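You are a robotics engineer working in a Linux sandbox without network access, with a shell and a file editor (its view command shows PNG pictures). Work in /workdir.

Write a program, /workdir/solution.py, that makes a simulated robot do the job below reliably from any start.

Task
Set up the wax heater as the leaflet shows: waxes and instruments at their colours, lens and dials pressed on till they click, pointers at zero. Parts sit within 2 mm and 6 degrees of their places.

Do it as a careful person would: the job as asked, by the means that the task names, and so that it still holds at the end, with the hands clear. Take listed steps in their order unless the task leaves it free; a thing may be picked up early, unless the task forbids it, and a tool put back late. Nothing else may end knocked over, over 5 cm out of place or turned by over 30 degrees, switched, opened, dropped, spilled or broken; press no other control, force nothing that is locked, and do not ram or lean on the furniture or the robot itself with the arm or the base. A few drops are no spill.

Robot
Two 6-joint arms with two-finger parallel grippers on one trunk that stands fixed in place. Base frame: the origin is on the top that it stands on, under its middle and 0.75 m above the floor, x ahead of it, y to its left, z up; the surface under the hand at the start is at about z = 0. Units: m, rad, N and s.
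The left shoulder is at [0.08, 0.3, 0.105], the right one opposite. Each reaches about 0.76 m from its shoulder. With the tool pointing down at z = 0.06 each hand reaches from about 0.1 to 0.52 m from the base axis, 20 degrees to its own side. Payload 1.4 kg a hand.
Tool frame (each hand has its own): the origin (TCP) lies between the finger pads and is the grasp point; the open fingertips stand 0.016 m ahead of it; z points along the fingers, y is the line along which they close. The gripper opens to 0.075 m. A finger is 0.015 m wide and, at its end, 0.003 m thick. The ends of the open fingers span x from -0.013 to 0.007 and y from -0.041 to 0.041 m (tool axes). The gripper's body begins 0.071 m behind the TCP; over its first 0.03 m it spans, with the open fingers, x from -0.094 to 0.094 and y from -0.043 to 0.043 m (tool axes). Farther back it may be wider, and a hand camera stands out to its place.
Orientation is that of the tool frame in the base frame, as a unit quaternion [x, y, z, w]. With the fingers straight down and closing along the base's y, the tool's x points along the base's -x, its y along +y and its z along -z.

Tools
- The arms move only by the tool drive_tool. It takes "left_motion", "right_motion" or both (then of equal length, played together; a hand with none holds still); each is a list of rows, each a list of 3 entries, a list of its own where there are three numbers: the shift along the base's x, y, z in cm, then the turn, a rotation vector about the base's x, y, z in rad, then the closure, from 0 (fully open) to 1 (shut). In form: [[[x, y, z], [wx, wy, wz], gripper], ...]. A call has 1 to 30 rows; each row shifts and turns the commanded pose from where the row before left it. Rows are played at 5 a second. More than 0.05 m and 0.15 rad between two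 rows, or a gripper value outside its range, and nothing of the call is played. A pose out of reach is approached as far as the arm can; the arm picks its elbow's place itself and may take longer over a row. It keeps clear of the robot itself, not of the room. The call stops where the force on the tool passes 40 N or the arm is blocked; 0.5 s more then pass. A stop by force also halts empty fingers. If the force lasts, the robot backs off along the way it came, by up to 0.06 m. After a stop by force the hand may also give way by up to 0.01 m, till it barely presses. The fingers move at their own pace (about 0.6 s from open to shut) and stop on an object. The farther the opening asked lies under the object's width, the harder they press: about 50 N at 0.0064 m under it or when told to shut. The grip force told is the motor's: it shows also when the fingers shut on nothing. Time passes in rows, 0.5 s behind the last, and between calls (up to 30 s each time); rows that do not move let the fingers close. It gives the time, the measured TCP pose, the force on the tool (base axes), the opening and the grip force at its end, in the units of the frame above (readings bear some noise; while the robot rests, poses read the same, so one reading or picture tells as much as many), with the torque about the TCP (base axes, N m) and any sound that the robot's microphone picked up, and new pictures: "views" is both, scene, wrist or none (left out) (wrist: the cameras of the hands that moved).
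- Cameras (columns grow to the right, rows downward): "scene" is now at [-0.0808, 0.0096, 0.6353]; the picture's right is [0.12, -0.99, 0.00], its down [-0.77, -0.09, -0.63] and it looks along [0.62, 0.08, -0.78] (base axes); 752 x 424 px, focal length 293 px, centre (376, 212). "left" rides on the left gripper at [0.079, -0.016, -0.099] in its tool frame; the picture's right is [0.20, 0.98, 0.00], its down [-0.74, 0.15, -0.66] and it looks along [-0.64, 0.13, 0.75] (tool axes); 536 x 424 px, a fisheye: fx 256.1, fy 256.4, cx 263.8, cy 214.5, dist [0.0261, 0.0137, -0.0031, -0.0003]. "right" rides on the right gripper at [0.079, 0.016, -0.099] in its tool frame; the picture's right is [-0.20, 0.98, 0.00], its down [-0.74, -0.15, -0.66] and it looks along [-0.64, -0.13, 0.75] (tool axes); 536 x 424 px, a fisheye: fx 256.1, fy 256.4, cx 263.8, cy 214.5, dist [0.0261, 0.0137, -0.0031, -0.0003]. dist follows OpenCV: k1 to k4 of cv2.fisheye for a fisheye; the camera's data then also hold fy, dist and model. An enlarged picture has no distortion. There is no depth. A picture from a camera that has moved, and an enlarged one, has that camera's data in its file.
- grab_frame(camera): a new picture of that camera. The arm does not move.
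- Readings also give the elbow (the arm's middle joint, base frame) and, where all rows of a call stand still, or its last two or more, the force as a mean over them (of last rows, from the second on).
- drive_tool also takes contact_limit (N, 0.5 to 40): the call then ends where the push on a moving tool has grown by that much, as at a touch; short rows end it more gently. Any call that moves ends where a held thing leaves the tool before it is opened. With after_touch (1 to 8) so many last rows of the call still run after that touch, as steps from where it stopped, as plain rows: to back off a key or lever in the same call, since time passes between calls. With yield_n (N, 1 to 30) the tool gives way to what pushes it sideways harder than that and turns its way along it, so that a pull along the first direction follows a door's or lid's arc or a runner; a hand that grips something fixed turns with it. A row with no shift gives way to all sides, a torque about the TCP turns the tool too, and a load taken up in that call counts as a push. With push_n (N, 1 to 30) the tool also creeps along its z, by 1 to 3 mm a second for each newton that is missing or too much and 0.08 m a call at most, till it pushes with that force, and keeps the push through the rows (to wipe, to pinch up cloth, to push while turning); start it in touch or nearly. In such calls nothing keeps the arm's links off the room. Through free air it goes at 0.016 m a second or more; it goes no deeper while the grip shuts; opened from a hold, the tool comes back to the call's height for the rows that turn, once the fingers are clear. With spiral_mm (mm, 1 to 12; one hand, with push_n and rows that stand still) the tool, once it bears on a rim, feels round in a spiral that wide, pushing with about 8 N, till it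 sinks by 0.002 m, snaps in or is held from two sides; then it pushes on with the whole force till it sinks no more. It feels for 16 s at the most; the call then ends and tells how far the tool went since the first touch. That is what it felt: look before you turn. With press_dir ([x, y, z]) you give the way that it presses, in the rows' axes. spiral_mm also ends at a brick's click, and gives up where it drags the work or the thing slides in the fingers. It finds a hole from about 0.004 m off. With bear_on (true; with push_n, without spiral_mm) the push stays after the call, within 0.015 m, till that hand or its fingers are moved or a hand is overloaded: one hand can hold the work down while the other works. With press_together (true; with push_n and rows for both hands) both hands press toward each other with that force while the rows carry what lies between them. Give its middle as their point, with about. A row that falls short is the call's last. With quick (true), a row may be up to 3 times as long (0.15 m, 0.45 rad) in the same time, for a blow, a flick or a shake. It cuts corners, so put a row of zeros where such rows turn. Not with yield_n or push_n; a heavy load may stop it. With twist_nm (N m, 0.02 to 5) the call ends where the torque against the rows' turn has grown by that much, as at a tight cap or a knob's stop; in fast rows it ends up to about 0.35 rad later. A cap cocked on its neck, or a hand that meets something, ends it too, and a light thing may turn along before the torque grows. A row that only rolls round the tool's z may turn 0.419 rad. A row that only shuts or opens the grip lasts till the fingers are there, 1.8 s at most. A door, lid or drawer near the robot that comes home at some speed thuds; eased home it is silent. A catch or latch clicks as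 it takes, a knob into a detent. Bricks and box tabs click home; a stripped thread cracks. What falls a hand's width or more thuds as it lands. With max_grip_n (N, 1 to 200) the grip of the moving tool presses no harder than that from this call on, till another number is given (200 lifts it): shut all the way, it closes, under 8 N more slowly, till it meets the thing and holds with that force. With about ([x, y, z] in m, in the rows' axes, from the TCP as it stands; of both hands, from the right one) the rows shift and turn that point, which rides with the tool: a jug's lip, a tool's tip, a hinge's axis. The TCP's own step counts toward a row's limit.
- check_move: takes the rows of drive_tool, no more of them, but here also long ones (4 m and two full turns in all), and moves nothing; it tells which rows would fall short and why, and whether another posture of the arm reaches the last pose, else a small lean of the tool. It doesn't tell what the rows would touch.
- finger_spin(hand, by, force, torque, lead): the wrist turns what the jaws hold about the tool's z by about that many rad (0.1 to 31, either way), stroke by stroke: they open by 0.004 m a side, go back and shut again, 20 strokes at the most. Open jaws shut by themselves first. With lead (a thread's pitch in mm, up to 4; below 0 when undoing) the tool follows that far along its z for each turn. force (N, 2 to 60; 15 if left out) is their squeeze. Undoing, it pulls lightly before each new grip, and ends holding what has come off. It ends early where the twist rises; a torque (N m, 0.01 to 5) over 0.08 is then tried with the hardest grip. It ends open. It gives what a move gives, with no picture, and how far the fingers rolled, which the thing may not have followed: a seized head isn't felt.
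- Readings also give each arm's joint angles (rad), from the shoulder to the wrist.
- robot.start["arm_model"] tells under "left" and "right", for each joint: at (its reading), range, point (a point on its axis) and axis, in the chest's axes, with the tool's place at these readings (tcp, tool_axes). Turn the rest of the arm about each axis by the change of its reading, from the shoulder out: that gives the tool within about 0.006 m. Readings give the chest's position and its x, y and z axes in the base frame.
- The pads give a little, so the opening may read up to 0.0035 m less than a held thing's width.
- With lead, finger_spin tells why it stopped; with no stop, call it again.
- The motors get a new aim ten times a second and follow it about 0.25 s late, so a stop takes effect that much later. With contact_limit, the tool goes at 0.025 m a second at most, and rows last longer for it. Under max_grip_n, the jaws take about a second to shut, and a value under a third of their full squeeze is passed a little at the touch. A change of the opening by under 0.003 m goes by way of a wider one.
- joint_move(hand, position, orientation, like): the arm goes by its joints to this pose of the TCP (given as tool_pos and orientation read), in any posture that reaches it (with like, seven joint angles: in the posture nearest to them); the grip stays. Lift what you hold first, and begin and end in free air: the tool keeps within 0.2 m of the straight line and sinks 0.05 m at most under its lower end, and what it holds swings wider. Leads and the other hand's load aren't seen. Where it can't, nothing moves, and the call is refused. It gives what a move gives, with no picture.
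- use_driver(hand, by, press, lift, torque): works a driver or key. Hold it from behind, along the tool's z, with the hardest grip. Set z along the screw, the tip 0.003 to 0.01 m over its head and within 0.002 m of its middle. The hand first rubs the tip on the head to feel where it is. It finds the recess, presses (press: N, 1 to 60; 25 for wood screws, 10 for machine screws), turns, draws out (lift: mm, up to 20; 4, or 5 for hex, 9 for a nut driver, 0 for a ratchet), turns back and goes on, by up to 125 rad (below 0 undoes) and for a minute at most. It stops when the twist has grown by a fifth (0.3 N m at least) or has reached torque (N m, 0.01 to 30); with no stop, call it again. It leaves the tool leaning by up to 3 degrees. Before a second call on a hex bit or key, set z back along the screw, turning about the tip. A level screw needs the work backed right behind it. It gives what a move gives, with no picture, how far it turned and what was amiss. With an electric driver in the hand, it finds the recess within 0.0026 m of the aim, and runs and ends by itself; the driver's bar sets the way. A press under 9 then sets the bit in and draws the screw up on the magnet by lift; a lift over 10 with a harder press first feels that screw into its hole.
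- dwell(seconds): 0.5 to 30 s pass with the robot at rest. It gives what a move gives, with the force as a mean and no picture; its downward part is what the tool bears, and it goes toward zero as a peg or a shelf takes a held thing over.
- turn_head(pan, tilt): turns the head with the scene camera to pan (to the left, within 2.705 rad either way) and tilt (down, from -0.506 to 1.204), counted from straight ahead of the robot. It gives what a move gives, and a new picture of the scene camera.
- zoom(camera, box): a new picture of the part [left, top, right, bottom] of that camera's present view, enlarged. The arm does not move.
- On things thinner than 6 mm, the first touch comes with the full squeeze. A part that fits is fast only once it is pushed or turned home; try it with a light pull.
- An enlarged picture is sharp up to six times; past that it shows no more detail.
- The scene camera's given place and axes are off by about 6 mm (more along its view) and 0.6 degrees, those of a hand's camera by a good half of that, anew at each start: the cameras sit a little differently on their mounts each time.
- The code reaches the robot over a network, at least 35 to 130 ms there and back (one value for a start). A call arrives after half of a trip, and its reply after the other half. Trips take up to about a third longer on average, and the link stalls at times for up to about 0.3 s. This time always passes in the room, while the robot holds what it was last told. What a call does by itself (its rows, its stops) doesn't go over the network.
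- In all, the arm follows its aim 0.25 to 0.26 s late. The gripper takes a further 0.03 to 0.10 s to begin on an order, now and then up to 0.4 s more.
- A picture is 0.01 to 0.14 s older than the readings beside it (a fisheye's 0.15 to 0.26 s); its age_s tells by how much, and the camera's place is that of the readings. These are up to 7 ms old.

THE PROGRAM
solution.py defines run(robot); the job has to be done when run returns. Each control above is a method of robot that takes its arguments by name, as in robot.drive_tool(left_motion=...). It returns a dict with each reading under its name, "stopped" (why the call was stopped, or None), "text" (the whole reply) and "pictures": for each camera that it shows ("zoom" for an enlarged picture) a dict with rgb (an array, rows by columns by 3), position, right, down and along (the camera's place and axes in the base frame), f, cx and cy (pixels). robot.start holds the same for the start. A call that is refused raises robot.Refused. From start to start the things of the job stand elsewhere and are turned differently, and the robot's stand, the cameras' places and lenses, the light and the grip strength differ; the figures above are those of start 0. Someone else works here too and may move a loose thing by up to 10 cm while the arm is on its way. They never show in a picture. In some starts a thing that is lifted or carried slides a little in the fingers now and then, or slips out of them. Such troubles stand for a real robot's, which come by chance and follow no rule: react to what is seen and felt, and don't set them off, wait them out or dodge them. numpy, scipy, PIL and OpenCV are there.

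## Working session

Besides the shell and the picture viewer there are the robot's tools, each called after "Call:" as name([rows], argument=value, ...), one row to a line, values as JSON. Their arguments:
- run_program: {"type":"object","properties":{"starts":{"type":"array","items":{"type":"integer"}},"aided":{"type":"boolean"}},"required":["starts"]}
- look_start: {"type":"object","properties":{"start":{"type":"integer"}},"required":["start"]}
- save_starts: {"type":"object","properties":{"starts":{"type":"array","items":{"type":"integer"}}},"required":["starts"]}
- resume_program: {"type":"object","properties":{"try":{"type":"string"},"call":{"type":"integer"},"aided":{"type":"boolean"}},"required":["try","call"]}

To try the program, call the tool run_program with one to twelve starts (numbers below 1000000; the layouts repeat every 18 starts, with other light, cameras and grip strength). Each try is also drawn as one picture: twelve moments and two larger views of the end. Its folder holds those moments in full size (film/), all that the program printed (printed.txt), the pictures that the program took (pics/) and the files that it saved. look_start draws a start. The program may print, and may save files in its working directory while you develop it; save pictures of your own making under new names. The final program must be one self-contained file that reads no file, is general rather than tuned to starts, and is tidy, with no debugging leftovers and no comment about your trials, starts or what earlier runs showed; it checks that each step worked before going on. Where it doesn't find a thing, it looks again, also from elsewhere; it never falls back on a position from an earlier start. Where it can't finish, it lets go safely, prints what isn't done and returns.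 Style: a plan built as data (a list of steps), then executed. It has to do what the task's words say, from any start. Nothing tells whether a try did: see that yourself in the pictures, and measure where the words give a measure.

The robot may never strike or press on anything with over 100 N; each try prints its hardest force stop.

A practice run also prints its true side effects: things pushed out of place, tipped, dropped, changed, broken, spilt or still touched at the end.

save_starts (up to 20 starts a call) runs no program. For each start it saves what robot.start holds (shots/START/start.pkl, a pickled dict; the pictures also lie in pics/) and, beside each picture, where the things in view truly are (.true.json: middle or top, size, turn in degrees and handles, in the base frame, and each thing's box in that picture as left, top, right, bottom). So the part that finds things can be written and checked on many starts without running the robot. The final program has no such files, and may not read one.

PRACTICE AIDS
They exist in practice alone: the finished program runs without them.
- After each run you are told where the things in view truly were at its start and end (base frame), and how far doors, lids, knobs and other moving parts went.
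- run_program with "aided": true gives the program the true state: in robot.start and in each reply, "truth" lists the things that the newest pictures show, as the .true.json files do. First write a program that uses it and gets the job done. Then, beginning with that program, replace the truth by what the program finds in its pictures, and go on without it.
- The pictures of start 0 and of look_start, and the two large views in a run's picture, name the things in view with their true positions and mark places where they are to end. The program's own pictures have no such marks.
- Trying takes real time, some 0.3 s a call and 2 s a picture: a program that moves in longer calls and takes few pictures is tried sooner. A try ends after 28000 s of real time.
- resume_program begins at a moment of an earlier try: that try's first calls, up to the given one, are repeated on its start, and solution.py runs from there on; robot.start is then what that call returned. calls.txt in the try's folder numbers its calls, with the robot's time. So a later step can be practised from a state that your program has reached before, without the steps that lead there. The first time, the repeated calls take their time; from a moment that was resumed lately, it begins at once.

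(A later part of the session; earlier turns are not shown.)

```bash
cd /workdir; cat src/plan.py src/faults.py src/dev.py
```

```text
# ---------------------------------------------------------------- planning
RISE, GAP, RELAY_COST = 0.05, 0.005, 5.0
LEANS = np.radians(np.arange(-170, 181, 10))
ACROSS_HEIGHT = rot(X * np.pi / 2)
WIDE_SPAN, PADS = 0.062, Pose(Z * 0.009)
SKEWS = [PADS.moved(Z * 0, rot(Y * b) @ X * a) @ PADS.inv for a in (0.25, 0.5, 0.75) for b in np.arange(16) * np.pi / 8]
# Holds: the point (x, z) of the part between the pads, how far behind the fingertips it lies and the width held, in mm; a cost.
# None: as deep as the table lets the fingertips go when the part lies on it.
HOLDS = {'pot': ((0, 34, 5, 36, 1.5), (0, 31.5, 5, 36, 0.5), (0, 31, 7, 36, 0.3), (0, 24, 8, 36, 0)),
         'plug': ((0, 23, 4.5, 27, 0.3), (0, 22, 4, 27, 0.3), (0, 21, 5, 27, 0.3), (0, 14, 7, 27, 0)),
         'lid': ((0, 16, 4.5, 14, 0), (0, 17.5, 4.5, 14, 0.5), (0, 19, 4.5, 14, 1.5), (0, 6.5, 4, 39, 4)),
         'lens': ((0, 6.5, 4, 16, 0), (0, 7.5, 4, 16, 1), (0, 8.5, 4, 16, 2.5), (0, 7.5, 2.5, 16, 3)),
         'dial': ((0, 8, 5, 25, 0), (0, 10, 5, 25, 0.6), (0, 12, 5, 25, 2)),
         'stand': ((0, 18, 8, 22, 0), (0, 23, 6, 22, 0.6), (18, 18, 8, 22, 0.6), (-18, 18, 8, 22, 0.6), (40, 16, 8, 22, 2), (-40, 16, 8, 22, 2),
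                   (42, 23, 6, 22, 3), (-42, 23, 6, 22, 3), (18, 14, 7, 28, 0.6), (-18, 14, 7, 28, 0.6), (40, 14, 7, 30, 1), (-40, 14, 7, 30, 1)),
         'instrument': ((0, 44, 10, 9, 0.3), (0, 52, 10, 9, 0), (0, 62, 10, 9, 0.3), (0, 50, None, 9, 3))}


def tightness(gap):
    return np.where(gap > 0.0008, 6 * np.exp(-np.maximum(gap, 0) / 0.002), np.inf)


def way_out(tools):
    """The direction in which the hand leaves a grasp: upward, but square to the line on which it closes."""
    way = Z - tools.R[..., 1] * tools.R[..., 2, 1:2]
    return way / np.linalg.norm(way, axis=-1, keepdims=True)


def raised(tools, height):
    return Pose(tools.p + way_out(tools) * height, tools.R)


class Grips:
    """The ways to hold a kind of part: tool poses in the part's axes, by hold, lean and spin.
    An instrument is held so that the hand's camera does not see it end on."""

    def __init__(self, kind):
        spins = np.arange(24) * np.pi / 12 if kind.is_round else (0, np.pi)
        axes = np.array([[tool_axes(spin, lean) for spin in spins] for lean in LEANS])
        tools, costs = [], []
        for x, z, bite, width, cost in HOLDS[kind.name]:
            R = ACROSS_HEIGHT @ axes if kind is STAND and width > 22 else axes
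            if bite is None:
                steep = np.abs(np.sin(LEANS))[:, None, None]
                bite, cost = (3.1 - 6 * np.sqrt(1 - steep ** 2)) / np.maximum(steep, 0.6), np.where(steep[..., 0] > 0.6, cost, np.inf)
            tools.append(Pose(np.array([x, 0, z]) / 1000 - R[..., 2] * (TIP - bite / 1000), R))
            balls = hand_balls('left', width / 1000 + 0.02)
            points = tools[-1] @ balls[:, :3]
            costs.append(cost + tightness(np.min([(s.distance(points) - balls[:, 3]).min(-1) for s in kind.pieces], 0)))
        self.tools, self.cost = stack(tools), np.array(costs)
        if kind in INSTRUMENTS:
            self.cost += np.interp(np.degrees(LEANS), (-20, 0, 10, 20), (7, 1.5, 0.5, 0))[:, None]
        if kind in PLUGS:
            flipped = Pose(Z * kind.height, rot(X * np.pi)) @ self.tools
            self.tools = Pose(np.concatenate([self.tools.p, flipped.p], 2), np.concatenate([self.tools.R, flipped.R], 2))
            self.cost = np.tile(self.cost, 2)
        self.width = np.array([hold[3] / 1000 for hold in HOLDS[kind.name]])


GRIPS = functools.lru_cache(None)(Grips)


def rise_over(tool, kind, pose):
    """How far the hand must rise from a grasp to be clear of a part at pose."""
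    return max(RISE, (pose @ kind.hull)[:, 2].max() - (tool @ (Z * TIP))[2] + 0.028)


def efforts(arm, tools, width, solids, slack=0.0, give=0.0):
    """How awkward it is to come down on each of these tool poses and leave again.
    The last slack metres are not gone; give is by how much a way may be tighter than usual."""
    cost = np.full(len(tools.p), np.inf)
    down, roll = -tools.up[:, 2], tools.R[:, 2, 1]
    rows = np.flatnonzero((down > 0.45 - 40 * give) & (np.abs(roll) < 0.6))
    margin = np.minimum(*(joint_margin(arm.solve(raised(tools[rows], h))) for h in (slack, slack + RISE)))
    rows, margin = (a[margin > 0.05 - 20 * give] for a in (rows, margin))
    cost[rows] = (np.arccos(np.minimum(down[rows], 1)) / 0.55) ** 2 + (roll[rows] / 0.5) ** 2 + 6 * np.exp(-margin / 0.08)
    balls = hand_balls(arm.hand, width + 2 * GAP)
    for height, spare in ((0, 0), (0.02, 0.001), (RISE, 0.006))[:3 if solids else 1]:
        cost[rows] += tightness(clearance(raised(tools[rows], slack + height), balls, solids, 0.02) - spare + give)
        rows = rows[np.isfinite(cost[rows])]
    return cost


def effort_table(arms, kind, pose, solids, slack=0.0, give=0.0):
    """The efforts of all grips of a part at pose, by arm, hold, lean and spin."""
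    grips = GRIPS(kind)
    table = np.full((len(arms), *grips.cost.shape), np.inf)
    for width in set(grips.width):
        chosen = (grips.width == width)[:, None, None] & np.isfinite(grips.cost) & (grips.tools.up @ pose.R[2] < -0.4)
        for i, arm in enumerate(arms):
            table[i][chosen] = efforts(arm, pose @ grips.tools[chosen], width, solids, slack, give)
    return table


def skewed_table(arms, part, solids, skew):
    """The same for wide open fingers that come down askew, and turn the part as they shut."""
    grips = GRIPS(part.kind)
    straight = part.pose @ grips.tools
    tools, table = straight @ skew, np.full((len(arms), *grips.cost.shape), np.inf)
    chosen = np.isfinite(grips.cost) & (np.abs(tools.R - straight.R)[..., 2, 1] < 0.3) & (tools.up[..., 2] < -0.4)
    for i, arm in enumerate(arms):
        table[i][chosen] = efforts(arm, tools[chosen], WIDE_SPAN, solids + part.solids(), give=0.001)
    return table + 2 + 8 * np.arccos(skew.R[1, 1])


def free_spots(room, part, near):
    """Level places with room around them, for setting a part down."""
    points = np.array([(x, y, 0.0) for x in np.arange(0.14, 0.47, 0.02) for y in np.arange(-0.56, 0.57, 0.02)])
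    radius = part.kind.radius
    things = [s for s in room.solids(part) if s not in room.mats]
    free = np.min([s.distance(points + Z * 0.01) for s in things], 0) - radius
    even = np.min([np.abs(np.abs(m.pose.inv @ points)[:, :2].max(1) - m.half[0]) for m in room.mats], 0) > radius + 0.008
    merit = np.where(even & (free > 0.02), np.minimum(free, 0.07) - 0.15 * np.linalg.norm(points - near, axis=1), -np.inf)
    spots = []
    while np.isfinite(merit.max()) and len(spots) < 14:
        spots.append(points[merit.argmax()])
        merit[np.linalg.norm(points - spots[-1], axis=1) < 0.075] = -np.inf
    return spots


def rests(room, part, near):
    """Poses in which a part could be set down on its way."""
    kind, turns = part.kind, [rot(Z * a) for a in np.arange(12) * np.pi / 6]
    attitudes = [] if kind in INSTRUMENTS else turns if kind in (DIAL, STAND) else turns[:1]
    if part.pose.up[2] < 0.7 or kind in INSTRUMENTS:
        tipped = [rot(Y * np.radians(a)) for a in kind.rests if a % 180 and not 150 < a < 180] + [ACROSS_HEIGHT, ACROSS_HEIGHT.T] * (kind is STAND)
        attitudes = attitudes + [R @ T for R in turns for T in tipped]
    return [kind.resting(spot, R, room.level(spot)) for spot in free_spots(room, part, near) for R in attitudes]


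class Move:
    """One carry of a part by one arm. grasp: the tool's pose on the part before the fingers shut, and span what they straddle;
    hold: the part's pose in the tool, and width what they hold; taken: the hold since it was gripped or last slid;
    goal: the part's pose where it is put; is_last: whether that is its seat; tries: how often it was taken there."""

    def __init__(self, cost, arm, part, grasp, span, hold, width, goal, is_last):
        self.cost, self.arm, self.part, self.grasp, self.span = cost, arm, part, grasp, span
        self.hold, self.taken, self.width, self.goal, self.is_last = hold, hold, width, goal, is_last
        self.tries = 0

    @property
    def tool(self):
        return self.part.pose @ self.grasp

    @property
    def rise(self):
        return rise_over(self.tool, self.part.kind, self.part.pose)


def plan_move(arms, room, part, seat, slack, licence, allows):
    """The first move of the easiest way to bring part to seat, or None. With a licence of 1 the way may lead over rests on
    the table; with 2 it may also be tight and begin askew. allows(arm, tool) has the last word on the grasp."""
    kind, solids, grips, give = part.kind, room.solids(part), GRIPS(part.kind), 0.001 * (licence > 1)
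    poses = [seat] + (rests(room, part, (part.pose.p + seat.p) * [0.3, 0.5, 0]) if licence else [])
    skews = [Pose(Z * 0)] + SKEWS * (licence > 1)
    starts = np.array([effort_table(arms, kind, part.pose, solids, 0, give)] + [skewed_table(arms, part, solids, s) for s in skews[1:]])
    first = starts.min(0) + grips.cost
    for failed in part.failures:
        first[arms.index(failed.arm)] += 3 * ((grips.tools.R * failed.hold.R.T).sum((-1, -2)) > 2.8)
    tables = [effort_table(arms, kind, seat, solids, slack, give)] + [effort_table(arms, kind, pose, []) for pose in poses[1:]]
    tables[0] += 25 * np.exp(-((seat @ grips.tools).R @ arms[0].mount.p)[..., 2].clip(0) / 0.018)  # the camera has to look down on the seat
    checked, refusals = {0}, 0

    def any_spin(n):
        return kind is not STAND and (kind is not DIAL or poses[n].up[2] < 0.7)

    def reduced(n):
        return tables[n].min(3, keepdims=True) if any_spin(n) else tables[n]

    def tips(n):
        """The steps of lean by which the part may be off that rest when it is let go, with their costs by lean."""
        is_upright = poses[n].up[2] > 0.9
        most = 0 if n == 0 or not (is_upright or kind.is_round) else 6 if is_upright and kind is LID else 3 if is_upright and kind is LENS else 2
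        onto_dome = kind is LENS and not is_upright
        return [(k, np.where(onto_dome & (k * LEANS < 0), 5 * k ** 4, 0.4 * k * k)) for k in range(-most, most + 1)]

    def put_cost(n):
        return np.min([np.roll(reduced(n), -k, 2) + costs[:, None] for k, costs in tips(n)], 0)

    shape = first.shape if kind in (DIAL, STAND) else (*first.shape[:3], 1)
    picks, puts = (np.array([np.broadcast_to(f(n), shape) for n in range(len(poses))], np.float32) for f in (reduced, put_cost))
    while True:
        left = np.where(np.arange(len(poses)), np.inf, 0.0)
        for _ in range(4):
            onward = (puts + left[:, None, None, None, None]).min(0)
            totals = (picks + (onward + grips.cost[..., :shape[3]])).reshape(len(poses), -1)
            left[1:] = totals[1:].min(1) + RELAY_COST
        index = np.unravel_index((first + onward).argmin(), first.shape)
        cost = (first + onward)[index]
        if not np.isfinite(cost):
            return None
        path, at = [], (*index[:3], index[3] % shape[3])
        while len(path) < 5 and path[-1:] != [0]:
            path.append(int((puts[(slice(None), *at)] + left).argmin()))
            at = np.unravel_index(totals[path[-1]].argmin(), shape)
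        if checked.issuperset(path):
            skew = starts[(slice(None), *index)].argmin()
            grasp = grips.tools[index[1:]] @ skews[skew]
            if allows(arms[index[0]], part.pose @ grasp):
                break
            refusals += 1
            first[index] = np.inf
            first[index[0], :, max(index[2] - 1, 0):index[2] + 2, max(index[3] - 1, 0):index[3] + 2] += 0.25 * refusals
            first[index[0]] += np.inf if refusals > 30 else 0
        for n in set(path) - checked:
            tables[n] = effort_table(arms, kind, poses[n], solids)
            picks[n], puts[n] = reduced(n), put_cost(n)
            checked.add(n)
    (a, h, lean, spin), n = index, path[0]
    there = np.broadcast_to(reduced(n), first.shape)[a, h, :, spin]
    lean_there = (lean + min(tips(n), key=lambda tip: there[(lean + tip[0]) % 36] + tip[1][lean])[0]) % 36
    spin_there = tables[n][a, h, lean_there].argmin() if any_spin(n) else spin
    hold = grips.tools[h, lean, spin].inv
    goal = poses[n] @ grips.tools[h, lean_there, spin_there] @ hold
    if n:
        goal = kind.resting(goal @ kind.middle, goal.R, room.level(poses[n] @ kind.middle))
    return Move(cost, arms[a], part, grasp, WIDE_SPAN if skew else grips.width[h], hold, grips.width[h], goal, n == 0)


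def length(path):
    return (np.abs(np.diff(path, axis=0)) @ [1, 1, 0.7, 0.2, 0.2, 0.1]).sum()


def tools_along(arm, path):
    steps = [a + (b - a) * t for a, b in zip(path, path[1:]) for t in np.arange(0, 1, 1 / (1 + int(length([a, b]) / 0.04)))]
    return stack([arm.tool_at(q) for q in steps + [path[-1]]])


def vias(arm, q):
    """Postures by which to leave or reach motor angles q: first straight above it, then more and more in the open."""
    home = ik(arm.hand, Pose(foot(arm.hand) + [0.24, 0, 0.24], tool_axes(0, 0.5)))
    lifted = [q - [0, min(back, q[1] - LOW[1] - 0.1), 0, 0, 0, 0] for back in (0, 0.1, 0.22, 0.45)]
    return lifted + [q + t * (home - q) * [0, 1, 1, 1, 1, 0] for t in (0.3, 0.6, 1)]


def route(arm, goal, balls, solids, least=0):
    """The shortest path of motor angles to goal that keeps clear of the solids, by vias no earlier than the least."""
    start, best = arm.motors(), (np.inf, None)
    for path in sorted(([start, a, b, goal] for a in vias(arm, start)[least:] for b in vias(arm, goal)[least:]), key=length):
        tools = tools_along(arm, path)
        gap = clearance(tools, balls, solids)
        wanted = np.min([gap[i] + 0.25 * np.linalg.norm(tools.p - tools.p[i], axis=1) for i in (0, -1)], 0)
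        best = min(best, ((np.minimum(wanted, 0.027) - gap).max(), path), key=lambda b: b[0])
        if best[0] < 0.002:
            break
    return [b for a, b in zip(best[1], best[1][1:]) if np.abs(a - b).max() > 1e-9] or [goal]


GAZE = unit((-0.36, 0, 0.93))


def polar(hand, radius, azimuth, height, tilt, spin=0.0):
    return Pose(foot(hand) + [radius * np.cos(azimuth), radius * np.sin(azimuth), height], tool_axes(azimuth, tilt) @ rot(-Z * spin))


@functools.lru_cache(None)
def stations(hand):
    """Tool poses in free air from which to look at the table."""
    return stack([polar(hand, r, -SIDE[hand] * a, h, tilt, spin) for r in (0.16, 0.23, 0.3, 0.37, 0.44) for a in np.arange(-2, 1.9, 0.15)
                  for h in (0.14, 0.21) for tilt in (-0.2, 0.1, 0.4) for spin in (0, -0.8, 0.8, -1.5, 1.5)])


def viewpoints(arm, point, room, most, slant=0.0):
    """The stations from which the arm's camera sees point best, at about that angle to the vertical, with their costs."""
    tools = stations(arm.hand)
    eyes = (tools @ arm.mount).p
    far = np.linalg.norm(point - eyes, axis=1)
    sight = (point - eyes) / far[:, None]
    cost = (1 - (sight * (tools.R @ GAZE)).sum(1)) / 0.03 + np.abs(np.cos(slant) + sight[:, 2]) / 0.1 + ((far - 0.22) / 0.1) ** 2
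    for solid in BASES + room.leaflet + [heater_body(room.heater)]:
        cost[solid.hides(point + Z * 0.01, eyes)] += 10
    ranks, rows = np.argsort(cost), []
    for some in np.array_split(ranks[joint_margin(arm.solve(tools[ranks])) > 0.08], 12):
        if len(rows) < most:
            rows += list(some[clearance(tools[some], hand_balls(arm.hand, OPENING), room.solids() + COLUMNS, 0.04) > 0.03])
    return tools[rows[:most]], cost[rows[:most]]

# ---- development only: a short plan in which each part is let fall once, somewhere on its way
_full_plan = make_plan
def make_plan():
    p = _full_plan()
    return [p[i] for i in (0, 1, 4, 8, 12, 13, 15, 16, 17)]
_travel, _fallen, _rng = Mover.travel, {}, []
def travel(self, arm, goal):
    if not _rng: _rng.append(np.random.default_rng(int(abs(self.link.robot.start['left_tool_pos'][2]) * 1e4 + abs(self.link.robot.start['right_tool_pos'][2]) * 1e6)))
    kind = self.held and self.held.part.kind
    key = kind and (kind, sum(s.kind is kind for s in self.room.done))
    if kind and key not in _fallen and self.holds():
        _fallen[key] = 1
        path = self.way(arm, goal)
        qs = [arm.motors()] + path
        qs = [a + (b - a) * t for a, b in zip(qs, qs[1:]) for t in np.arange(8) / 8] + [qs[-1]]
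        share = _rng[0].choice([0, 0, _rng[0].random(), _rng[0].random(), 1])
        n = int(share * (len(qs) - 1))
        if n: self.check(arm.follow(qs[1:n + 1]))
        arm.closure = float(np.clip(1 - (self.held.width + 0.003) / OPENING, 0, 1))
        arm.follow(qs[n:n + 3])
        arm.closure = 1.0
        arm.follow([arm.motors(arm.command)], rest=3)
        say('FAULT', kind.name, share, arm.tool().p * 1000)
        raise Trouble('the held thing left the tool')
    return _travel(self, arm, goal)
Mover.travel = travel

# ---- development logging (not part of the final program)
import pickle, time as _time, resource
CAP = 1100
class Logged:
    def __init__(s, robot):
        s._r = robot; s.start = robot.start; s.Refused = robot.Refused; s.log = [('start', {}, s._strip(robot.start))]; s.n = 0
    def _strip(s, r):
        o = {k: v for k, v in r.items() if k != 'pictures'}
        o['pictures'] = {c: {k: v for k, v in p.items() if k != 'rgb'} for c, p in (r.get('pictures') or {}).items()}
        return o
    def __getattr__(s, name):
        def call(**kw):
            s.n += 1
            if s.n > CAP: raise SystemError('call cap')
            try:
                r = getattr(s._r, name)(**kw)
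            except s.Refused as e:
                s.log.append((name, kw, {'refused': str(e), 'pictures': {}})); raise
            s.log.append((name, kw, s._strip(r)))
            return r
        return call
    def dump(s):
        pickle.dump(s.log, open('log.pkl', 'wb'))
np.set_printoptions(precision=1,suppress=True,linewidth=200,legacy='1.25')
_OUT=open('out.txt','w'); _KEPT=[]; _LOG=[None]
def say(*a): print('[%d]'%_LOG[0].n,*['%.3g'%x if isinstance(x,(float,np.floating)) else x for x in a],file=_OUT,flush=True)
def _plain(x):
    if isinstance(x,Pose): return ('Pose',x.p,x.R)
    return tuple(_plain(y) for y in x) if isinstance(x,(list,tuple)) else x
def keep(*a): _KEPT.append((_LOG[0].n,)+_plain(a))
def _dev(go):
    def run(robot):
        robot=_LOG[0]=Logged(robot); t=_time.process_time()
        try: go(robot)
        except Exception:
            import traceback; say(traceback.format_exc())
        finally:
            say('cpu',_time.process_time()-t,'MB',resource.getrusage(0).ru_maxrss//1000); robot.dump(); pickle.dump(_KEPT,open('kept.pkl','wb'))
    return run
run=_dev(run)
```

```bash
cd /workdir; cat src/survey.py src/space.py
```

```text
# ---------------------------------------------------------------- finding things
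SURE = 0.6


def chroma_of(rgb):
    log = np.log(rgb + 4.0)
    return log[..., ::2] - log[..., 1:2]


def has_colour(chroma, colour, most=0.4):
    """Where no other known colour is clearly nearer than this one."""
    def apart(c, values):
        return np.hypot(values[..., 0] - c[0], values[..., 1] - c[1]) / (0.6 + np.hypot(*c))

    chroma = np.maximum(chroma, -1.7)
    own = apart(CHROMA[colour], chroma)
    like = own < most
    like[like] = own[like] <= np.min([apart(c, chroma[like]) for c in (*CHROMA.values(), TABLE_CHROMA * 1.4, (0, 0))], 0) + 0.04
    return like


def heater_body(pose):
    return Solid(pose @ Pose(Z * DECK / 2), HEATER_HALF)


class Chart:
    """A view redrawn as a map of a level square, for finding patches of colour."""
    CELL = 0.002

    def __init__(self, view, level, centre=(0.36, 0.0), half=(0.38, 0.9)):
        self.view, self.level = view, level
        x, y = (np.arange(c - h, c + h, self.CELL) for c, h in zip(centre, half))
        self.points = np.dstack([*np.meshgrid(x, y, indexing='ij'), np.full((len(x), len(y)), level + 0.012)])
        self.px = view.project(self.points)
        self.free = view.shows(self.points, self.px)
        self.rgb = sample(view.blurred(1 if view.f[0] < 3000 * np.linalg.norm(view.p - [*centre, 0]) else 4), self.px)
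        self.chroma = chroma_of(self.rgb) - view.cast
        usual = cv2.medianBlur(self.rgb.astype(np.uint8), 51)
        self.change = np.log(self.rgb + 8) - np.log(usual + 8.0)

    def cover(self, solids, grow=2):
        """Takes what these solids hide out of the search."""
        mask = self.view.blank()
        for solid in solids:
            self.view.paint(mask, solid.corners(), grow)
        self.free &= sample(mask, self.px) == 0

    def keep_off(self, solids):
        for solid in solids:
            self.free &= solid.distance(self.points) > 0.025

    def patch(self, colour):
        """How much each cell looks like that colour."""
        if colour == 'steel':
            like = np.tanh(np.linalg.norm(self.change, axis=2) / 0.2) ** 2
        elif colour == 'dark':
            like = (self.change.mean(2) < -0.4) & (np.linalg.norm(self.chroma, axis=2) < 0.4)
        else:
            like = has_colour(self.chroma, colour)
        return (like * self.free).astype(np.float32)

    def spots(self, colour, size, least, most):
        """The middles of the strongest patches of that colour and size."""
        heap = cv2.GaussianBlur(self.patch(colour), (0, 0), 0.4 * size / self.CELL)
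        heap -= 0.5 * cv2.GaussianBlur(heap, (0, 0), 0.8 * size / self.CELL)
        found = []
        while len(found) < most and heap.max() > 0.7 * least:
            i, j = np.unravel_index(heap.argmax(), heap.shape)
            found.append(self.points[i, j])
            cv2.circle(heap, (int(j), int(i)), int(1.1 * size / self.CELL), 0, -1)
        return found

    def block(self, mask, half, border):
        """The pose of the rectangle that mask fills best while leaving a border around it empty."""
        best, size = (-1, None), mask.shape[::-1]
        inner, outer = ((2 * np.round(np.add(half, b)[::-1] / self.CELL) + 1).astype(int) for b in (0, border))
        for angle in range(-12, 13, 2):
            M = cv2.getRotationMatrix2D((size[0] / 2, size[1] / 2), -angle, 1)
            turned = cv2.warpAffine(mask.astype(np.float32), M, size)
            full, all_round = (cv2.boxFilter(turned, -1, tuple(k), normalize=False, borderType=cv2.BORDER_CONSTANT) for k in (inner, outer))
            _, score, _, at = cv2.minMaxLoc(1.6 * full - 0.6 * all_round)
            j, i = cv2.invertAffineTransform(M) @ [*at, 1]
            best = max(best, (score, Pose(self.points[0, 0] * [1, 1, 0] + np.array([i, j, 0]) * self.CELL, rot(Z * np.radians(angle)))), key=lambda b: b[0])
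        return best[1]


def pointed(view, pose):
    """The dial's pose, turned about its axis to where the picture shows its pointer."""
    a = np.radians(np.arange(0, 360, 4))
    line = np.linspace(0.003, 0.0095, 6)[:, None, None] * np.column_stack([-np.sin(a), np.cos(a), 0 * a]) + Z * DIAL.height
    light = np.sort(sample(view.blurred(1), view.project(pose @ line)).mean(2), 0)[1:4].mean(0)
    return Pose(pose.p, pose.R @ rot(Z * a[np.argmax(light + np.roll(light, 1) + np.roll(light, -1))]))


def ringed(view, pose):
    """The stand's pose, turned over or round as far as the colours of its rings in the picture call for."""
    def doubt(turned):
        rings = [turned @ circle((x, 0, RING_TOP), 0.0075, 12, 0)[:, :3] for x in RING_X]
        facing = unit(view.p - turned.p) @ turned.up
        shown = [has_colour(chroma_of(sample(view.blurred(1), view.project(ring)[None])[0]) - view.cast, colour, 0.6)[view.shows(ring, view.project(ring))]
                 for ring, colour in zip(rings, HANDLES)]
        return 0 if facing < 0.25 else np.clip(0.25 * len(np.concatenate(shown)) - np.concatenate(shown).sum(), -36, 1)

    middle = Pose(Z * 0.014)
    return min((pose @ middle.moved(Z * 0, axis * np.pi) @ middle.inv for axis in (Z * 0, Z, X, Y)), key=doubt)


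def is_wrong_end(fit):
    """Whether the fitted lens shows its dark socket where its bright dome should be, or the other way round."""
    view, pose = fit.view, fit.pose
    facing = unit(view.p - pose.p) @ pose.up
    inner, outer = (np.median(sample(view.blurred(1), view.project(pose @ circle(Z * 0.0115 * (facing > 0), r, 16, 0)[:, :3])[None])[0, :, 0])
                    for r in (0.003, 0.0066))
    return abs(facing) > 0.35 and (inner < 0.82 * outer) == (facing > 0)


def fit_part(view, kind, poses, reach, info, screens=(), keep=1):
    """The best fit of a part near any of these poses."""
    fit = Fit(view, kind.shape, screens).near(poses, reach, info, keep)
    if kind is DIAL:
        turned = copy.copy(fit).run(pointed(view, fit.pose), info, 5)
        fit = max(fit, turned, key=lambda f: f.score)
    if kind is LENS and is_wrong_end(fit):
        fit = fit.near([fit.pose @ Pose(Z * LENS.height, rot(X * np.pi))], 0.002, info)
    return fit.run(ringed(view, fit.pose), info, 3) if kind is STAND else fit


def steeliness(fit):
    """How much the fitted pot looks like steel: grey, with light and shade, in its mouth and where it mirrors the ceiling."""
    view, pose = fit.view, fit.pose
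    side = np.vstack([circle(Z * z, 0.018, 24, 0)[:, :3] for z in (0.008, 0.019, 0.03)])
    disc = np.vstack([circle(Z * 0, r, n, 0)[:, :3] for r, n in ((0.005, 6), (0.011, 12))])
    points, to_eye = pose @ np.vstack([side, disc, disc + Z * POT.height]), unit(view.p - pose @ POT.middle)
    normals = np.vstack([side * [1, 1, 0] / 0.018, 0 * disc - Z, 0 * disc + Z]) @ pose.R.T
    is_grey = (2 * (normals @ to_eye) * normals[:, 2] - to_eye[2] > 0.1) | (np.arange(len(points)) >= len(side))
    used = is_grey & (normals @ to_eye > 0.25) & view.shows(points, view.project(points))
    for screen in fit.screens:
        used &= ~screen.hides(points, view.p)
    if used.sum() < 3:
        return 0.4
    rgb = sample(view.blurred(1), view.project(points[used])[None])[0]
    dark, light = np.percentile(rgb.mean(1) + 1, (10, 90))
    return float((np.linalg.norm(chroma_of(rgb) - view.cast - STEEL_CHROMA, axis=1) < 0.07).mean() * min(1, np.log(light / dark) / 0.2))


def purity(fit, kind):
    """The share of the fitted part's inside that has the part's colour."""
    if kind is POT:
        return steeliness(fit)
    view = fit.view
    P, u, n, tones = fit.lay(fit.pose)
    marked = (tones == fit.tones[MARKED]).all(1)
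    if not marked.any() or kind is LENS and is_wrong_end(fit):
        return 0.3 * marked.any()
    at = (u + n * 0.002 * fit.scale(fit.pose.p))[marked]
    inside = sample(view.blurred(1), at[None])[0]
    chroma = chroma_of(inside) - view.cast
    if kind.colour == 'dark':
        return float(((inside.mean(1) < 0.55 * np.percentile(view.rgb[::8, ::8], 80)) & (np.linalg.norm(chroma, axis=1) < 0.45)).mean())
    return float(has_colour(chroma, kind.colour, 0.6).mean())


def fit_resting(view, kind, poses, reach, room, screens, doubt, keep=1):
    """The best fit of a part that lies about; one that may well lie flat is taken to. doubt is that of the view's height."""
    fit = fit_part(view, kind, poses, reach, spread((0.03, 0.03, doubt + 0.001), 0.1), screens, keep)
    R, middle = kind.settled(fit.pose.R), fit.pose @ kind.middle
    under = room.level(middle if room.level(middle) > MAT else kind.seen_resting(view.p, middle, R, MAT) @ kind.middle)
    prior = kind.seen_resting(view.p, middle, R, under)
    start = prior.moved(middle - prior @ kind.middle)
    level = copy.copy(fit).run(start, spread((0.03, 0.03, doubt), (0.012, 0.012, 0.2)), max(5.0, 0.002 * fit.scale(middle)), prior)
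    lowest = min(room.level(p) for p in circle(prior @ kind.middle, 0.002 + 2 * doubt, 6, 0)[:, :3])
    is_uneven = under > MAT or any(room.level(p) > lowest for p in prior @ (kind.hull[::2] * 1.2))
    fit.score -= 0.04 if is_uneven else 0.2
    fit = max(fit, level, key=lambda f: f.score)
    fit.is_level = fit is level
    fit.under = under if fit.is_level else min((room.level(p) for p in fit.pose @ kind.hull[::2]))
    lying, overturned = {'pot': (0.9, 0.75), 'lid': (0.75, 0.75), 'plug': (1, 1), 'lens': (0.9, 1)}.get(kind.name, (1, 0.75))
    fit.score = min(fit.score, fit.cover + 0.15) if kind is POT else fit.score
    fit.score *= 1 if fit.pose.up[2] > 0.5 else lying if fit.pose.up[2] > -0.5 else overturned
    fit.score *= min(1.0, 0.3 + purity(fit, kind)) * min(1.0, 0.25 + fit.seen)
    return fit


def find_at(view, kind, point, room, screens, upright, doubt):
    """The best fit of a part that rests where the view shows point."""
    poses = [kind.seen_resting(view.p, point, R, room.level(point)) for R in kind.attitudes(upright)]
    reach = 0.03 if kind.height > 0.1 or kind is STAND else 0.024 if kind is POT else 0.008
    return fit_resting(view, kind, poses, reach, room, screens, doubt, 2)


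def find_parts(chart, wanted, room, screens, doubt):
    """Looks for so many parts of each kind, standing and lying."""
    found = []
    for kind in (k for k in STOCK if wanted.get(k)):
        spots = chart.spots(kind.colour, kind.blot, 0.2, 3 * wanted[kind] + (6 if kind.colour in ('dark', 'steel') else 1))
        for upright in (True, False):
            sure = [p for p in found if p.kind is kind and p.score > SURE and kind not in PLUGS + [LENS, STAND]]
            if len(sure) < wanted[kind]:
                fits = [find_at(chart.view, kind, point, room, screens, upright, doubt) for point in spots]
                parts = [Part(kind, f.pose, f.score) for f in fits if f.score > 0.5]
                found += [p for p in parts if sum(g.kind is kind and np.linalg.norm(g.middle - p.middle) < 0.012 for g in room.ghosts) < 2]
                found = distinct(found, wanted, chart.view.p)
        chart.cover([s for p in found if p.kind is kind and p.score > SURE for s in p.solids()], 3)
    return found


def distinct(parts, wanted, eye, known=()):
    """The known parts and the best of these finds that neither stand in one another's place nor hide behind one another."""
    kept = list(known)
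    for part in sorted(parts, key=lambda p: -p.score - 0.15 * (p.kind is STAND)):
        sight = part.middle + np.linspace(-0.02, 0.06, 41)[:, None] * unit(eye - part.middle)
        clash = any(s.distance(sight).min() < 0 for other in kept for s in other.solids() if other.kind not in INSTRUMENTS)
        clash |= any(s.distance(other.middle) < 0.003 for other in kept for s in part.solids())
        if not clash and sum(p.kind is part.kind for p in kept) < wanted.get(part.kind, 0):
            kept.append(part)
    return kept


def find_loose(view, room, wanted, known, doubt, centre, half, on_deck):
    """The wanted parts that a view shows on the table and, if asked, on the heater's deck; known: solids that are accounted for."""
    body, fitted = heater_body(room.heater), room.fitted(room.heater)
    chart = Chart(view, 0.004, centre, half)
    chart.cover([body] + fitted + BASES + BASE_PLATES + room.leaflet[:1] + known)
    chart.keep_off(room.sides)
    found = find_parts(chart, wanted, room, [body] + fitted, doubt)
    if on_deck and np.all(np.abs(room.heater.p[:2] - centre) < np.add(half, 0.05)):
        chart = Chart(view, DECK, room.heater.p[:2], (0.14, 0.14))
        chart.cover(fitted + known + [s for part in found if part.score > SURE for s in part.solids()])
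        chart.free &= body.distance(chart.points) < 0.016
        found += find_parts(chart, wanted, room, fitted, doubt)
    return [part for part in distinct(found, wanted, view.p) if part.score > 0.55]


def refind_heater(view, room, reach):
    """The heater, within reach of where it was."""
    turns = (0, -0.15, 0.15, -0.3, 0.3, -0.45, 0.45)[:7 if reach > 0.05 else 1]
    fit = Fit(view, room.heater_shape()).near([room.heater.moved(Z * 0, Z * a) for a in turns], reach, spread(0.015, 0.08), 3)
    wider = copy.copy(fit).run(fit.pose if reach > 0.03 else room.heater, spread(0.02, 0.08), 0.04 * view.f[0])
    return max(fit, wider, key=lambda f: f.score)


def find_heater(view):
    """The heater, from pairs of its coloured wells or bars."""
    chart = Chart(view, DECK - 0.012)
    spots = [(x, p) for x, colour in zip(WELL_X, WAXES) for size in (0.03, 0.008) for p in chart.spots(colour, size, 0.2, 4)]
    poses = []
    for xa, a in spots:
        for xb, b in spots:
            if xb - xa > 0.1 and abs(np.linalg.norm(b - a) - (xb - xa)) < 0.008:
                R = rot(Z * np.arctan2(b[1] - a[1], b[0] - a[0]))
                poses += [Pose(a - R @ [xa, y, DECK], R) for y in (WELL_Y, -0.0285)]
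    return Fit(view, HeaterShape()).near(poses, 0.008, spread(0.015, 0.04), 3) if poses else None


PLATE = Marks([segment((*a, 0.002), (*b, 0.002), 0.002, MARKED) for a, b in (
    ((-0.035, 0.025), (-0.035, -0.023)), ((-0.029, -0.03), (0.029, -0.03)), ((0.035, -0.023), (0.035, 0.025)))], [DARK_TONE])


def true_eye(view, heater):
    """The scene camera's place, set right by the arms' base plates and by the heater standing flat."""
    given = Pose(view.p, view.R)
    sightings = [(given, spread(0.007, 0.011)), heater.sighting(flat(heater.pose), spread((1, 1, 0.001), (0.008, 0.008, 1)))]
    for hand, s in SIDE.items():
        end = Pose(foot(hand) - s * Y * 0.07, rot(Z * np.pi * (s < 0)))
        plate = Fit(view, PLATE).near([end], 0.025, spread(0.01, 0.01))
        if plate.score > 0.6:
            sightings.append(plate.sighting(end, spread(0.0005, 0.1)))
    step = np.linalg.solve(sum(info for _, info in sightings), sum(info @ eye.minus(given) for eye, info in sightings))
    return given.moved(step[:3], step[3:])


def find_furniture(chart, table):
    """The two square mats, and the leaflet as a leaning board with its prop."""
    light = chart.rgb.mean(2) / np.median(chart.rgb.mean(2)[table])
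    neutral = (np.linalg.norm(chart.chroma - (-0.015, 0.03), axis=2) < 0.11) & chart.free
    on_table = spread((0.02, 0.02, 1e-4), (1e-3, 1e-3, 0.05))
    grey, mats = neutral & (light > 0.4) & (light < 0.92), []
    for _ in range(2):
        pose = Fit(chart.view, MatShape()).near([chart.block(grey, (0.13, 0.13), 0.02)], 0.012, on_table).pose
        mats.append(Solid(flat(pose), (0.13, 0.13, MAT)))
        neutral &= mats[-1].distance(chart.points) > 0.015
        grey &= neutral
    edge = Marks([segment((0, 0.21, 0.001), (0, -0.21, 0.001), 0.005, 0), segment((0, -0.21, 0), (0.035, -0.21, 0.1), 0.004, 0),
                  segment((0.035, 0.21, 0.1), (0, 0.21, 0), 0.004, 0)], [[-2, 0, 6, 0, 1]])
    pose = chart.block(neutral & (chart.points[..., 0] > 0.42), (0.06, 0.215), 0.03)
    poses = [pose @ Pose((x, 0, 0), rot(Z * a)) for x in (-0.06, -0.1) for a in np.radians((-3, -1.5, 0, 1.5, 3))]
    pose = Fit(chart.view, edge).near(poses, 0.03, on_table, 2).pose
    board = pose @ Pose(Z * 0, rot(Y * 0.33)) @ Pose((0.006, 0, 0.15))
    return mats, [Solid(board, (0.008, 0.213, 0.155)), Solid(pose @ Pose((0.16, 0, 0)), (0.06, 0.21, 0.28))]


def table_cast(view, centre, half, solids=()):
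    """A camera's colour cast, from the table top that it sees in that rectangle beside these solids."""
    chart = Chart(view, -0.012, centre, half)
    chart.cover(solids, 8)
    bare = chart.free & (chart.rgb.max(2) < 245) & (chart.rgb.mean(2) > 25)
    return view.cast + (np.median(chart.chroma[bare], 0) - TABLE_CHROMA if bare.sum() > 100 else 0)


def find_sides(chart, table):
    """Blocks that stand for the next table on the left and for the wall on the right."""
    table = cv2.morphologyEx(table.astype(np.uint8), cv2.MORPH_OPEN, np.ones((7, 7))) > 0
    rows = [i for i in range(0, len(table), 4) if table[i].any()]
    sides = []
    for s, height in ((1, 0.05), (-1, 1.0)):
        ends = chart.view.on_level(np.array([chart.px[i][table[i]][::-s][0] for i in rows]), 0.0)
        sides.append(Solid(Pose(Y * s * (np.percentile(s * ends[:, 1], 80) + 0.5)), (2, 0.5, height)))
    return sides


def chart_room(view, room, arms):
    """Finds what the scene camera's view shows of the heater and the furniture; tells whether the heater is there."""
    view.cast = table_cast(view, (0.17, 0), (0.07, 0.25))
    if room.eye is None:
        heater = find_heater(view)
        if heater is None or heater.score < 0.45:
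            return False
        room.eye = true_eye(view, heater)
        room.heater = flat(room.eye @ Pose(view.p, view.R).inv @ heater.pose)
    view.p, view.R = room.eye.p, room.eye.R
    if room.sides:
        heater = max((refind_heater(view, room, reach) for reach in (0.008, 0.12)), key=lambda f: f.score)
        if heater.score < 0.4:
            return False
        if np.linalg.norm(heater.pose.minus(room.heater) * [1, 1, 0, 0, 0, 0.1]) > 0.004:
            room.heater = flat(heater.pose)
    chart = Chart(view, 0.004)
    chart.cover([heater_body(room.heater)] + room.fitted(room.heater) + BASES + BASE_PLATES + arms)
    table = (np.linalg.norm(chart.chroma - TABLE_CHROMA, axis=2) < 0.08) & chart.free
    room.sides = room.sides or find_sides(chart, table)
    chart.keep_off(room.sides)
    room.mats, room.leaflet = find_furniture(chart, table)
    return True


# ---------------------------------------------------------------- free space
def beam(a, b, half):
    along = unit(b - a)
    across = unit(np.cross(along, Z + 1e-3 * X))
    return Solid(Pose((a + b) / 2, np.column_stack([along, across, np.cross(along, across)])), (np.linalg.norm(b - a) / 2 + half, half, half))


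def bones(hand, q):
    """An arm's bulk, without its base."""
    shoulder, elbow, wrist, centre, tcp, R = chain(hand, q)
    tool = Pose(tcp, R)
    return [beam(shoulder, elbow, 0.034), beam(elbow, wrist, 0.04), beam(wrist, centre, 0.036), Solid(Pose(elbow), (0.055,) * 3),
            Solid(tool @ Pose((-0.04, 0, -0.06)), (0.06, 0.05, 0.08)), beam(tool @ (0, 0, -0.125), tool @ (0.095, -0.019 * SIDE[hand], -0.114), 0.022)]


BASES = [Solid(Pose(foot(hand) + Z * 0.06), (0.052, 0.052, 0.085), True) for hand in SIDE]
BASES += [Solid(Pose((0.015, 0, 0)), (0.052, 0.052, 0.05), True)]
POST = beam(np.array([0.015, 0, 0.05]), np.array([-0.2, 0, 0.6]), 0.02)
COLUMNS = [Solid(Pose(foot(hand)), (0.052, 0.052, 0.28), True) for hand in SIDE] + [BASES[-1], POST]
BASE_PLATES = [Solid(Pose(foot(hand)), (0.036, 0.1, 0.003)) for hand in SIDE]

FINGER = np.array([(x, y, z, r) for z, x0, x1, n, y, r in (
    (14.7, -4.7, 5.2, 3, 1.3, 1.3), (10, -8.3, 5, 4, 1.9, 1.9), (4, -13, 4.5, 4, 2.6, 2.5), (-3, -19, 4, 5, 3.4, 3), (-11, -26, 4, 5, 4.2, 3.6),
    (-20, -35, 3, 5, 6, 5.5), (-30, -44, 1, 5, 8.3, 7.5), (-41, -53, 0, 4, 11.3, 10), (-56, -86, -2, 6, 14, 13)) for x in np.linspace(x0, x1, n)]) / 1000
BODY = np.array([(x, y, -79, 19) for x in (-86, -58, -31, -3) for y in (-28, 0, 28)] + [(-44, 0, -110, 34), (-44, 0, -140, 36), (-44, 0, -180, 50)]
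                + [(x, -0.2 * x, -120, 15) for x in (10, 35, 60)] + [(95, -19, -114, 22)]) / 1000


def hand_balls(hand, opening):
    """The gripper as balls in the tool's axes: rows of middle and radius."""
    finger = FINGER + [0, opening / 2, 0, 0]
    return np.vstack([finger, finger * [1, -1, 1, 1], BODY * [1, SIDE[hand], 1, 1]])


def clearance(tools, balls, solids, most=0.03, table=True):
    """How far the balls stay from the solids and the table, at each of these tool poses."""
    points = tools @ balls[:, :3]
    least = np.minimum((points[..., 2] - balls[:, 3]).min(-1) + (not table), most)
    middle = balls[:, :3].mean(0)
    reach = (np.linalg.norm(balls[:, :3] - middle, axis=1) + balls[:, 3]).max() + most
    middles, low = (tools @ middle[None])[:, 0], (points[..., 2] - balls[:, 3]).min(0, initial=1.0)
    for solid in solids:
        rows = np.flatnonzero((solid.distance(middles) < reach) & (least > -0.003))
        used = np.flatnonzero(low < solid.corners()[:, 2].max() + most)
        if len(rows) and len(used):
            least[rows] = np.minimum(least[rows], (solid.distance(points[rows[:, None], used]) - balls[used, 3]).min(-1))
    return least


TRIM = [Solid(Pose((0, FRAME_Y, DECK)), (0.0586, 0.0157, 0.005)), Solid(Pose(STUB), (0.0045, 0.0045, 0.006), True)]
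TRIM += [Solid(Pose(p), (0.003, 0.003, 0.009), True) for p in SHAFTS]


class Room:
    """What stands on the table. done: the steps whose parts sit on the heater; ghosts: finds that proved false."""

    def __init__(self):
        self.heater, self.eye = None, None
        self.mats, self.sides, self.leaflet, self.holders = [], [], [], []
        self.loose, self.done, self.ghosts = [], [], []

    def level(self, point):
        """The height of what lies under a point."""
        under = [s for s in self.mats + BASE_PLATES + [heater_body(self.heater)] if s.distance(point * [1, 1, 0] + Z * 0.001) < 0]
        return max([s.pose.p[2] + s.half[2] for s in under], default=0.0)

    def fitted(self, heater, without=None):
        """The solids of the parts that sit on a heater at that pose."""
        return [s for step in self.done if step is not without for s in step.kind.solids(heater @ step.seat)]

    def heater_shape(self):
        return HeaterShape(self.fitted(Pose(Z * 0)))

    def unfitted(self):
        return {kind: n - sum(step.kind is kind for step in self.done) for kind, n in STOCK.items()}

    def doubts(self, part):
        """Whether a find may well be false: a weak one, above all if it seems overturned or its kind was found falsely before."""
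        is_odd = part.pose.up[2] < 0.5 and part.kind not in PLUGS or any(ghost.kind is part.kind for ghost in self.ghosts)
        return not part.is_checked and part.score < (0.66 if is_odd else 0.58)

    def missing(self):
        return {kind: n - sum(part.kind is kind for part in self.loose) for kind, n in self.unfitted().items()}

    def solids(self, without=None):
        heater = [heater_body(self.heater)] + [Solid(self.heater @ s.pose, s.half, s.is_round) for s in TRIM] + self.fitted(self.heater)
        parts = [s for part in self.loose if part is not without for s in part.solids()]
        return BASES + BASE_PLATES + [POST] + self.mats + self.sides + self.leaflet + self.holders + heater + parts
```

```bash
cd /workdir; ls runs | tail -12; grep -n "" runs/018_start54/out.txt | sed -n 1,140p | cut -c1-220 | grep -v "settle\|heater\|  mat" | sed -n 1,110p
```

```text
017_start28
017_start31
017_start32
017_start33
017_start35
017_start40
018_start54
018_start56
018_start57
018_start62
018_start65
018_start66
1:[3] fingers left 0.887 [-1.3  2.7 -1.8 -0.5 -0.4 -0.3]
2:[4] fingers right 0.872 [ 1.6 -3.   5.2  0.3  0.9  0.4]
3:[6] fingers left 0.869 [-1.7  2.8 -1.2 -0.4 -0.4 -0.3]
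4:[7] fingers right 0.868 [ 1.6 -3.   5.2  0.3  0.9  0.4]
5:[14] survey [367.6  68.5   0. ] stan:0.90(495,-397,1.0) lens:0.99(335,-252,1.0) inst:0.98(455,-209,1.0) inst:0.96(455,-140,1.0) inst:0.96(455,-279,1.0) plug:0.93(139,200,1.0) dial:0.92(305,-119,1.0) dial:0.89(256,-388,
11:[24] calibrated left [-13.5  10.5   1.6 -20.6 -40.4  24.1] [ -3.4   2.9  -0.5   4.2 -15.8   0.1] [0.3 0.  0.5] [ 0.  -0.1]
17:[35] calibrated right [ 6.  23.2 -0.9 24.7 24.8 18.5] [  7.1   0.1  -0.4  -3.9 -21.5   0.1] [0.3 0.4 1.5] [ 0.  -0.1]
18:[39] sweep [100. 400.  10.] plug:0.80(76,464,1.0)
19:[39] STEP pot in the red well 96.8
20:[39]  move left 1.93 last [291.1 276.6   8.6] 36 [0, 0]
21:[43]   locate pot 0.873 [-0.  -0.8 -1.2] 1 True
25:[48]   gripped 34.7 18.3
26:[52] FAULT pot 0.0879 [327.2 230.2 116.5]
27:[52] TROUBLE the held thing left the tool
28:[52] STEP pot in the red well 119
29:[60] survey [367.6  68.5   0. ] stan:0.90(495,-397,1.0) lens:0.98(335,-252,1.0) inst:0.98(455,-209,1.0) inst:0.96(455,-140,1.0) inst:0.96(454,-279,1.0) plug:0.92(139,200,1.0) dial:0.92(305,-119,1.0) dial:0.89(256,-388
30:[60] STEP pot in the red well 124
31:[60]  move left 1.92 last [304.7 262.1   8.4] 36 [0, 0]
33:[63]   locate pot 0.927 [-0.4  0.8 -1. ] 1 True
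36:[66]   gripped 35.1 18.2
37:[69]   hold 0.924 [ 1.3 -0.  -0.2 -2.3  1.7  0. ] 35.1
42:[73]   down [ 0.   0.4 24.1  5.1  0.1 -1.7] [0.0, -0.2, -0.7] 
43:[74]   down [-0.5 -1.2 15.4 -0.5 -2.6 -3.4] [2.1, -0.6, 0.6] 
44:[75]   down [-0.3 -0.9 -0.   0.8 -3.9 -0.5] [1.3, 0.2, 4.8] 
46:[80]   seated pot in the red well 0.891 0.797 0.446 [-0.  -0.1 -0. ]
47:[80] STEP pot in the pink well 182
48:[80]  move left 2.11 last [204.7   9.9   0.3] 36 [9, 10]
49:[83]   locate pot 0.813 [-0.6 -0.4 -0.6] 1 True
51:[86]   gripped 35.1 18.6
52:[90] FAULT pot 0.665 [367.   98.9 153.9]
53:[90] TROUBLE the held thing left the tool
54:[90] STEP pot in the pink well 204
55:[98] survey [367.8  68.5   0. ] stan:0.90(495,-397,1.0) inst:0.98(454,-209,1.0) lens:0.98(335,-252,1.0) inst:0.96(455,-140,1.0) inst:0.96(454,-279,1.0) plug:0.93(139,200,1.0) dial:0.91(305,-119,1.0) dial:0.89(256,-388
57:[101]   seated pot in the red well 0.828 0.696 0.639 [-0.1  0.  -0. ]
58:[102]   seated pot in the pink well 0.77 0.793 0.411 [-0.1  0.1 -0. ]
59:[102] STEP red wax in its pot 242
60:[103]  move left 2.81 last [139.2 200.3   0. ] 27 [10, 10]
61:[107]   locate plug 0.772 [-1.5 -0.2  0.9] 1 True
64:[112]   gripped 25.7 18.9
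65:[116] FAULT plug 0 [186.3 179.  111.3]
66:[116] TROUBLE the held thing left the tool
67:[116] STEP red wax in its pot 266
68:[125] survey [367.9  67.3   0. ] stan:0.89(495,-397,1.0) lens:0.98(335,-252,1.0) inst:0.98(455,-209,1.0) inst:0.96(455,-140,1.0) inst:0.96(455,-279,1.0) dial:0.92(305,-119,1.0) plug:0.92(140,202,1.0) dial:0.88(256,-38
69:[125] STEP red wax in its pot 271
70:[126]  move left 2.81 last [139.8 201.5   0. ] 27 [9, 10]
71:[130]   locate plug 0.746 [-1.3  0.1  0.8] 1 True
74:[135]   gripped 25.7 20.2
75:[139]   hold 0.856 [-0.4  0.1  4.5 -1.8 -3.3  0.3] 25.4
80:[143]   down [ 0.3  0.2 37.  -1.3  1.1  4.4] [-0.1, 1.1, -0.3] 
81:[144]   down [ 0.8 -0.5 27.1 -4.3 -2.2  4.2] [1.0, -0.4, 1.4] 
82:[145]   down [ 0.5  0.3 18.1 -3.8 -0.3  4.2] [0.4, 0.3, 0.8] 
84:[150]   seated red wax in its pot 46 1
85:[150] STEP lid on the red wax 331
86:[151]  move left 2.41 last [157.2 117.1  -0.1] 14 [9, 10]
87:[154]   locate lid 0.609 [-0.  -0.2 -0.9] 1 True
89:[158]   gripped 13.7 19.5
90:[164] FAULT lid 0.902 [372.7 148.6 116.4]
91:[164] TROUBLE the held thing left the tool
92:[164] STEP lid on the red wax 360
93:[172] survey [368.2  69.5   0. ] stan:0.90(495,-397,1.0) lens:0.98(335,-252,1.0) inst:0.98(455,-209,1.0) inst:0.96(455,-140,1.0) inst:0.96(455,-279,1.0) dial:0.91(305,-119,1.0) dial:0.88(256,-388,1.0) plug:0.85(451,45
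95:[175]   seated pot in the red well 0.693 0.792 0.42 [-0.2  0.1  0. ]
96:[176]   seated pot in the pink well 0.651 0.783 1.39 [-1.4  5.2  0. ]
97:[177]   seated red wax in its pot 48 0
98:[178]   seated lid on the red wax 0.821 1 0.555 [-0.3 -0.2 -0. ]
100:[181]   seated red wax in its pot 48 0
101:[183] sweep [380. 160.  56.] 
102:[186] sweep [100. 400.  10.] 
103:[191] sweep [ 100. -380.   10.] 
104:[194] sweep [420.  20.  56.] 
105:[196] sweep [200. 120.  10.] 
106:[199] sweep [320. 320.  10.] 
107:[203] sweep [ 20. 200.  10.] 
108:[206] sweep [  60. -160.   10.] 
109:[210] sweep [540. 300.  10.] 
110:[212] sweep [260. -80.  10.] 
111:[214] sweep [440.  60.  10.] 
112:[217] sweep [ 460. -180.   10.] 
113:[220] sweep [440. 500.  10.] 
114:[223] sweep [ 80. -20.  10.] 
115:[228] sweep [ 260. -320.   10.] 
116:[232] sweep [240. 580.  10.] 
117:[234] sweep [580.  80.  10.] 
118:[237] sweep [ 480. -400.   10.] 
119:[241] sweep [ 20. 580.  10.] 
120:[243] sweep [360. 100.  56.] 
121:[243] STEP red wax in its pot 555
122:[251] survey [367.9  69.2   0. ] stan:0.90(495,-397,1.0) inst:0.98(455,-209,1.0) lens:0.98(335,-252,1.0) inst:0.96(455,-140,1.0) inst:0.96(455,-279,1.0) dial:0.92(305,-119,1.0) dial:0.89(256,-388,1.0) plug:0.85(451,4
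124:[254]   seated pot in the pink well 0.646 0.783 1.46 [-1.3  5.2  0. ]
125:[255]   seated lid on the red wax 0.815 1 0.529 [-0.3 -0.3 -0. ]
126:[256]   seated red wax in its pot 48 0
128:[259]   seated red wax in its pot 48 0
129:[261] sweep [380. 160.  56.] 
130:[264] sweep [100. 400.  10.] 
131:[269] sweep [ 100. -380.   10.] 
132:[272] sweep [420.  20.  56.] 
133:[274] sweep [200. 120.  10.] 
134:[277] sweep [320. 320.  10.] 
135:[279] sweep [500. 220.  10.] 
136:[282] sweep [ 20. 200.  10.] 
137:[285] sweep [  60. -160.   10.] 
138:[288] sweep [260. -80.  10.] 
139:[290] sweep [440.  60.  10.] 
140:[293] sweep [500. 440.  10.] 
```

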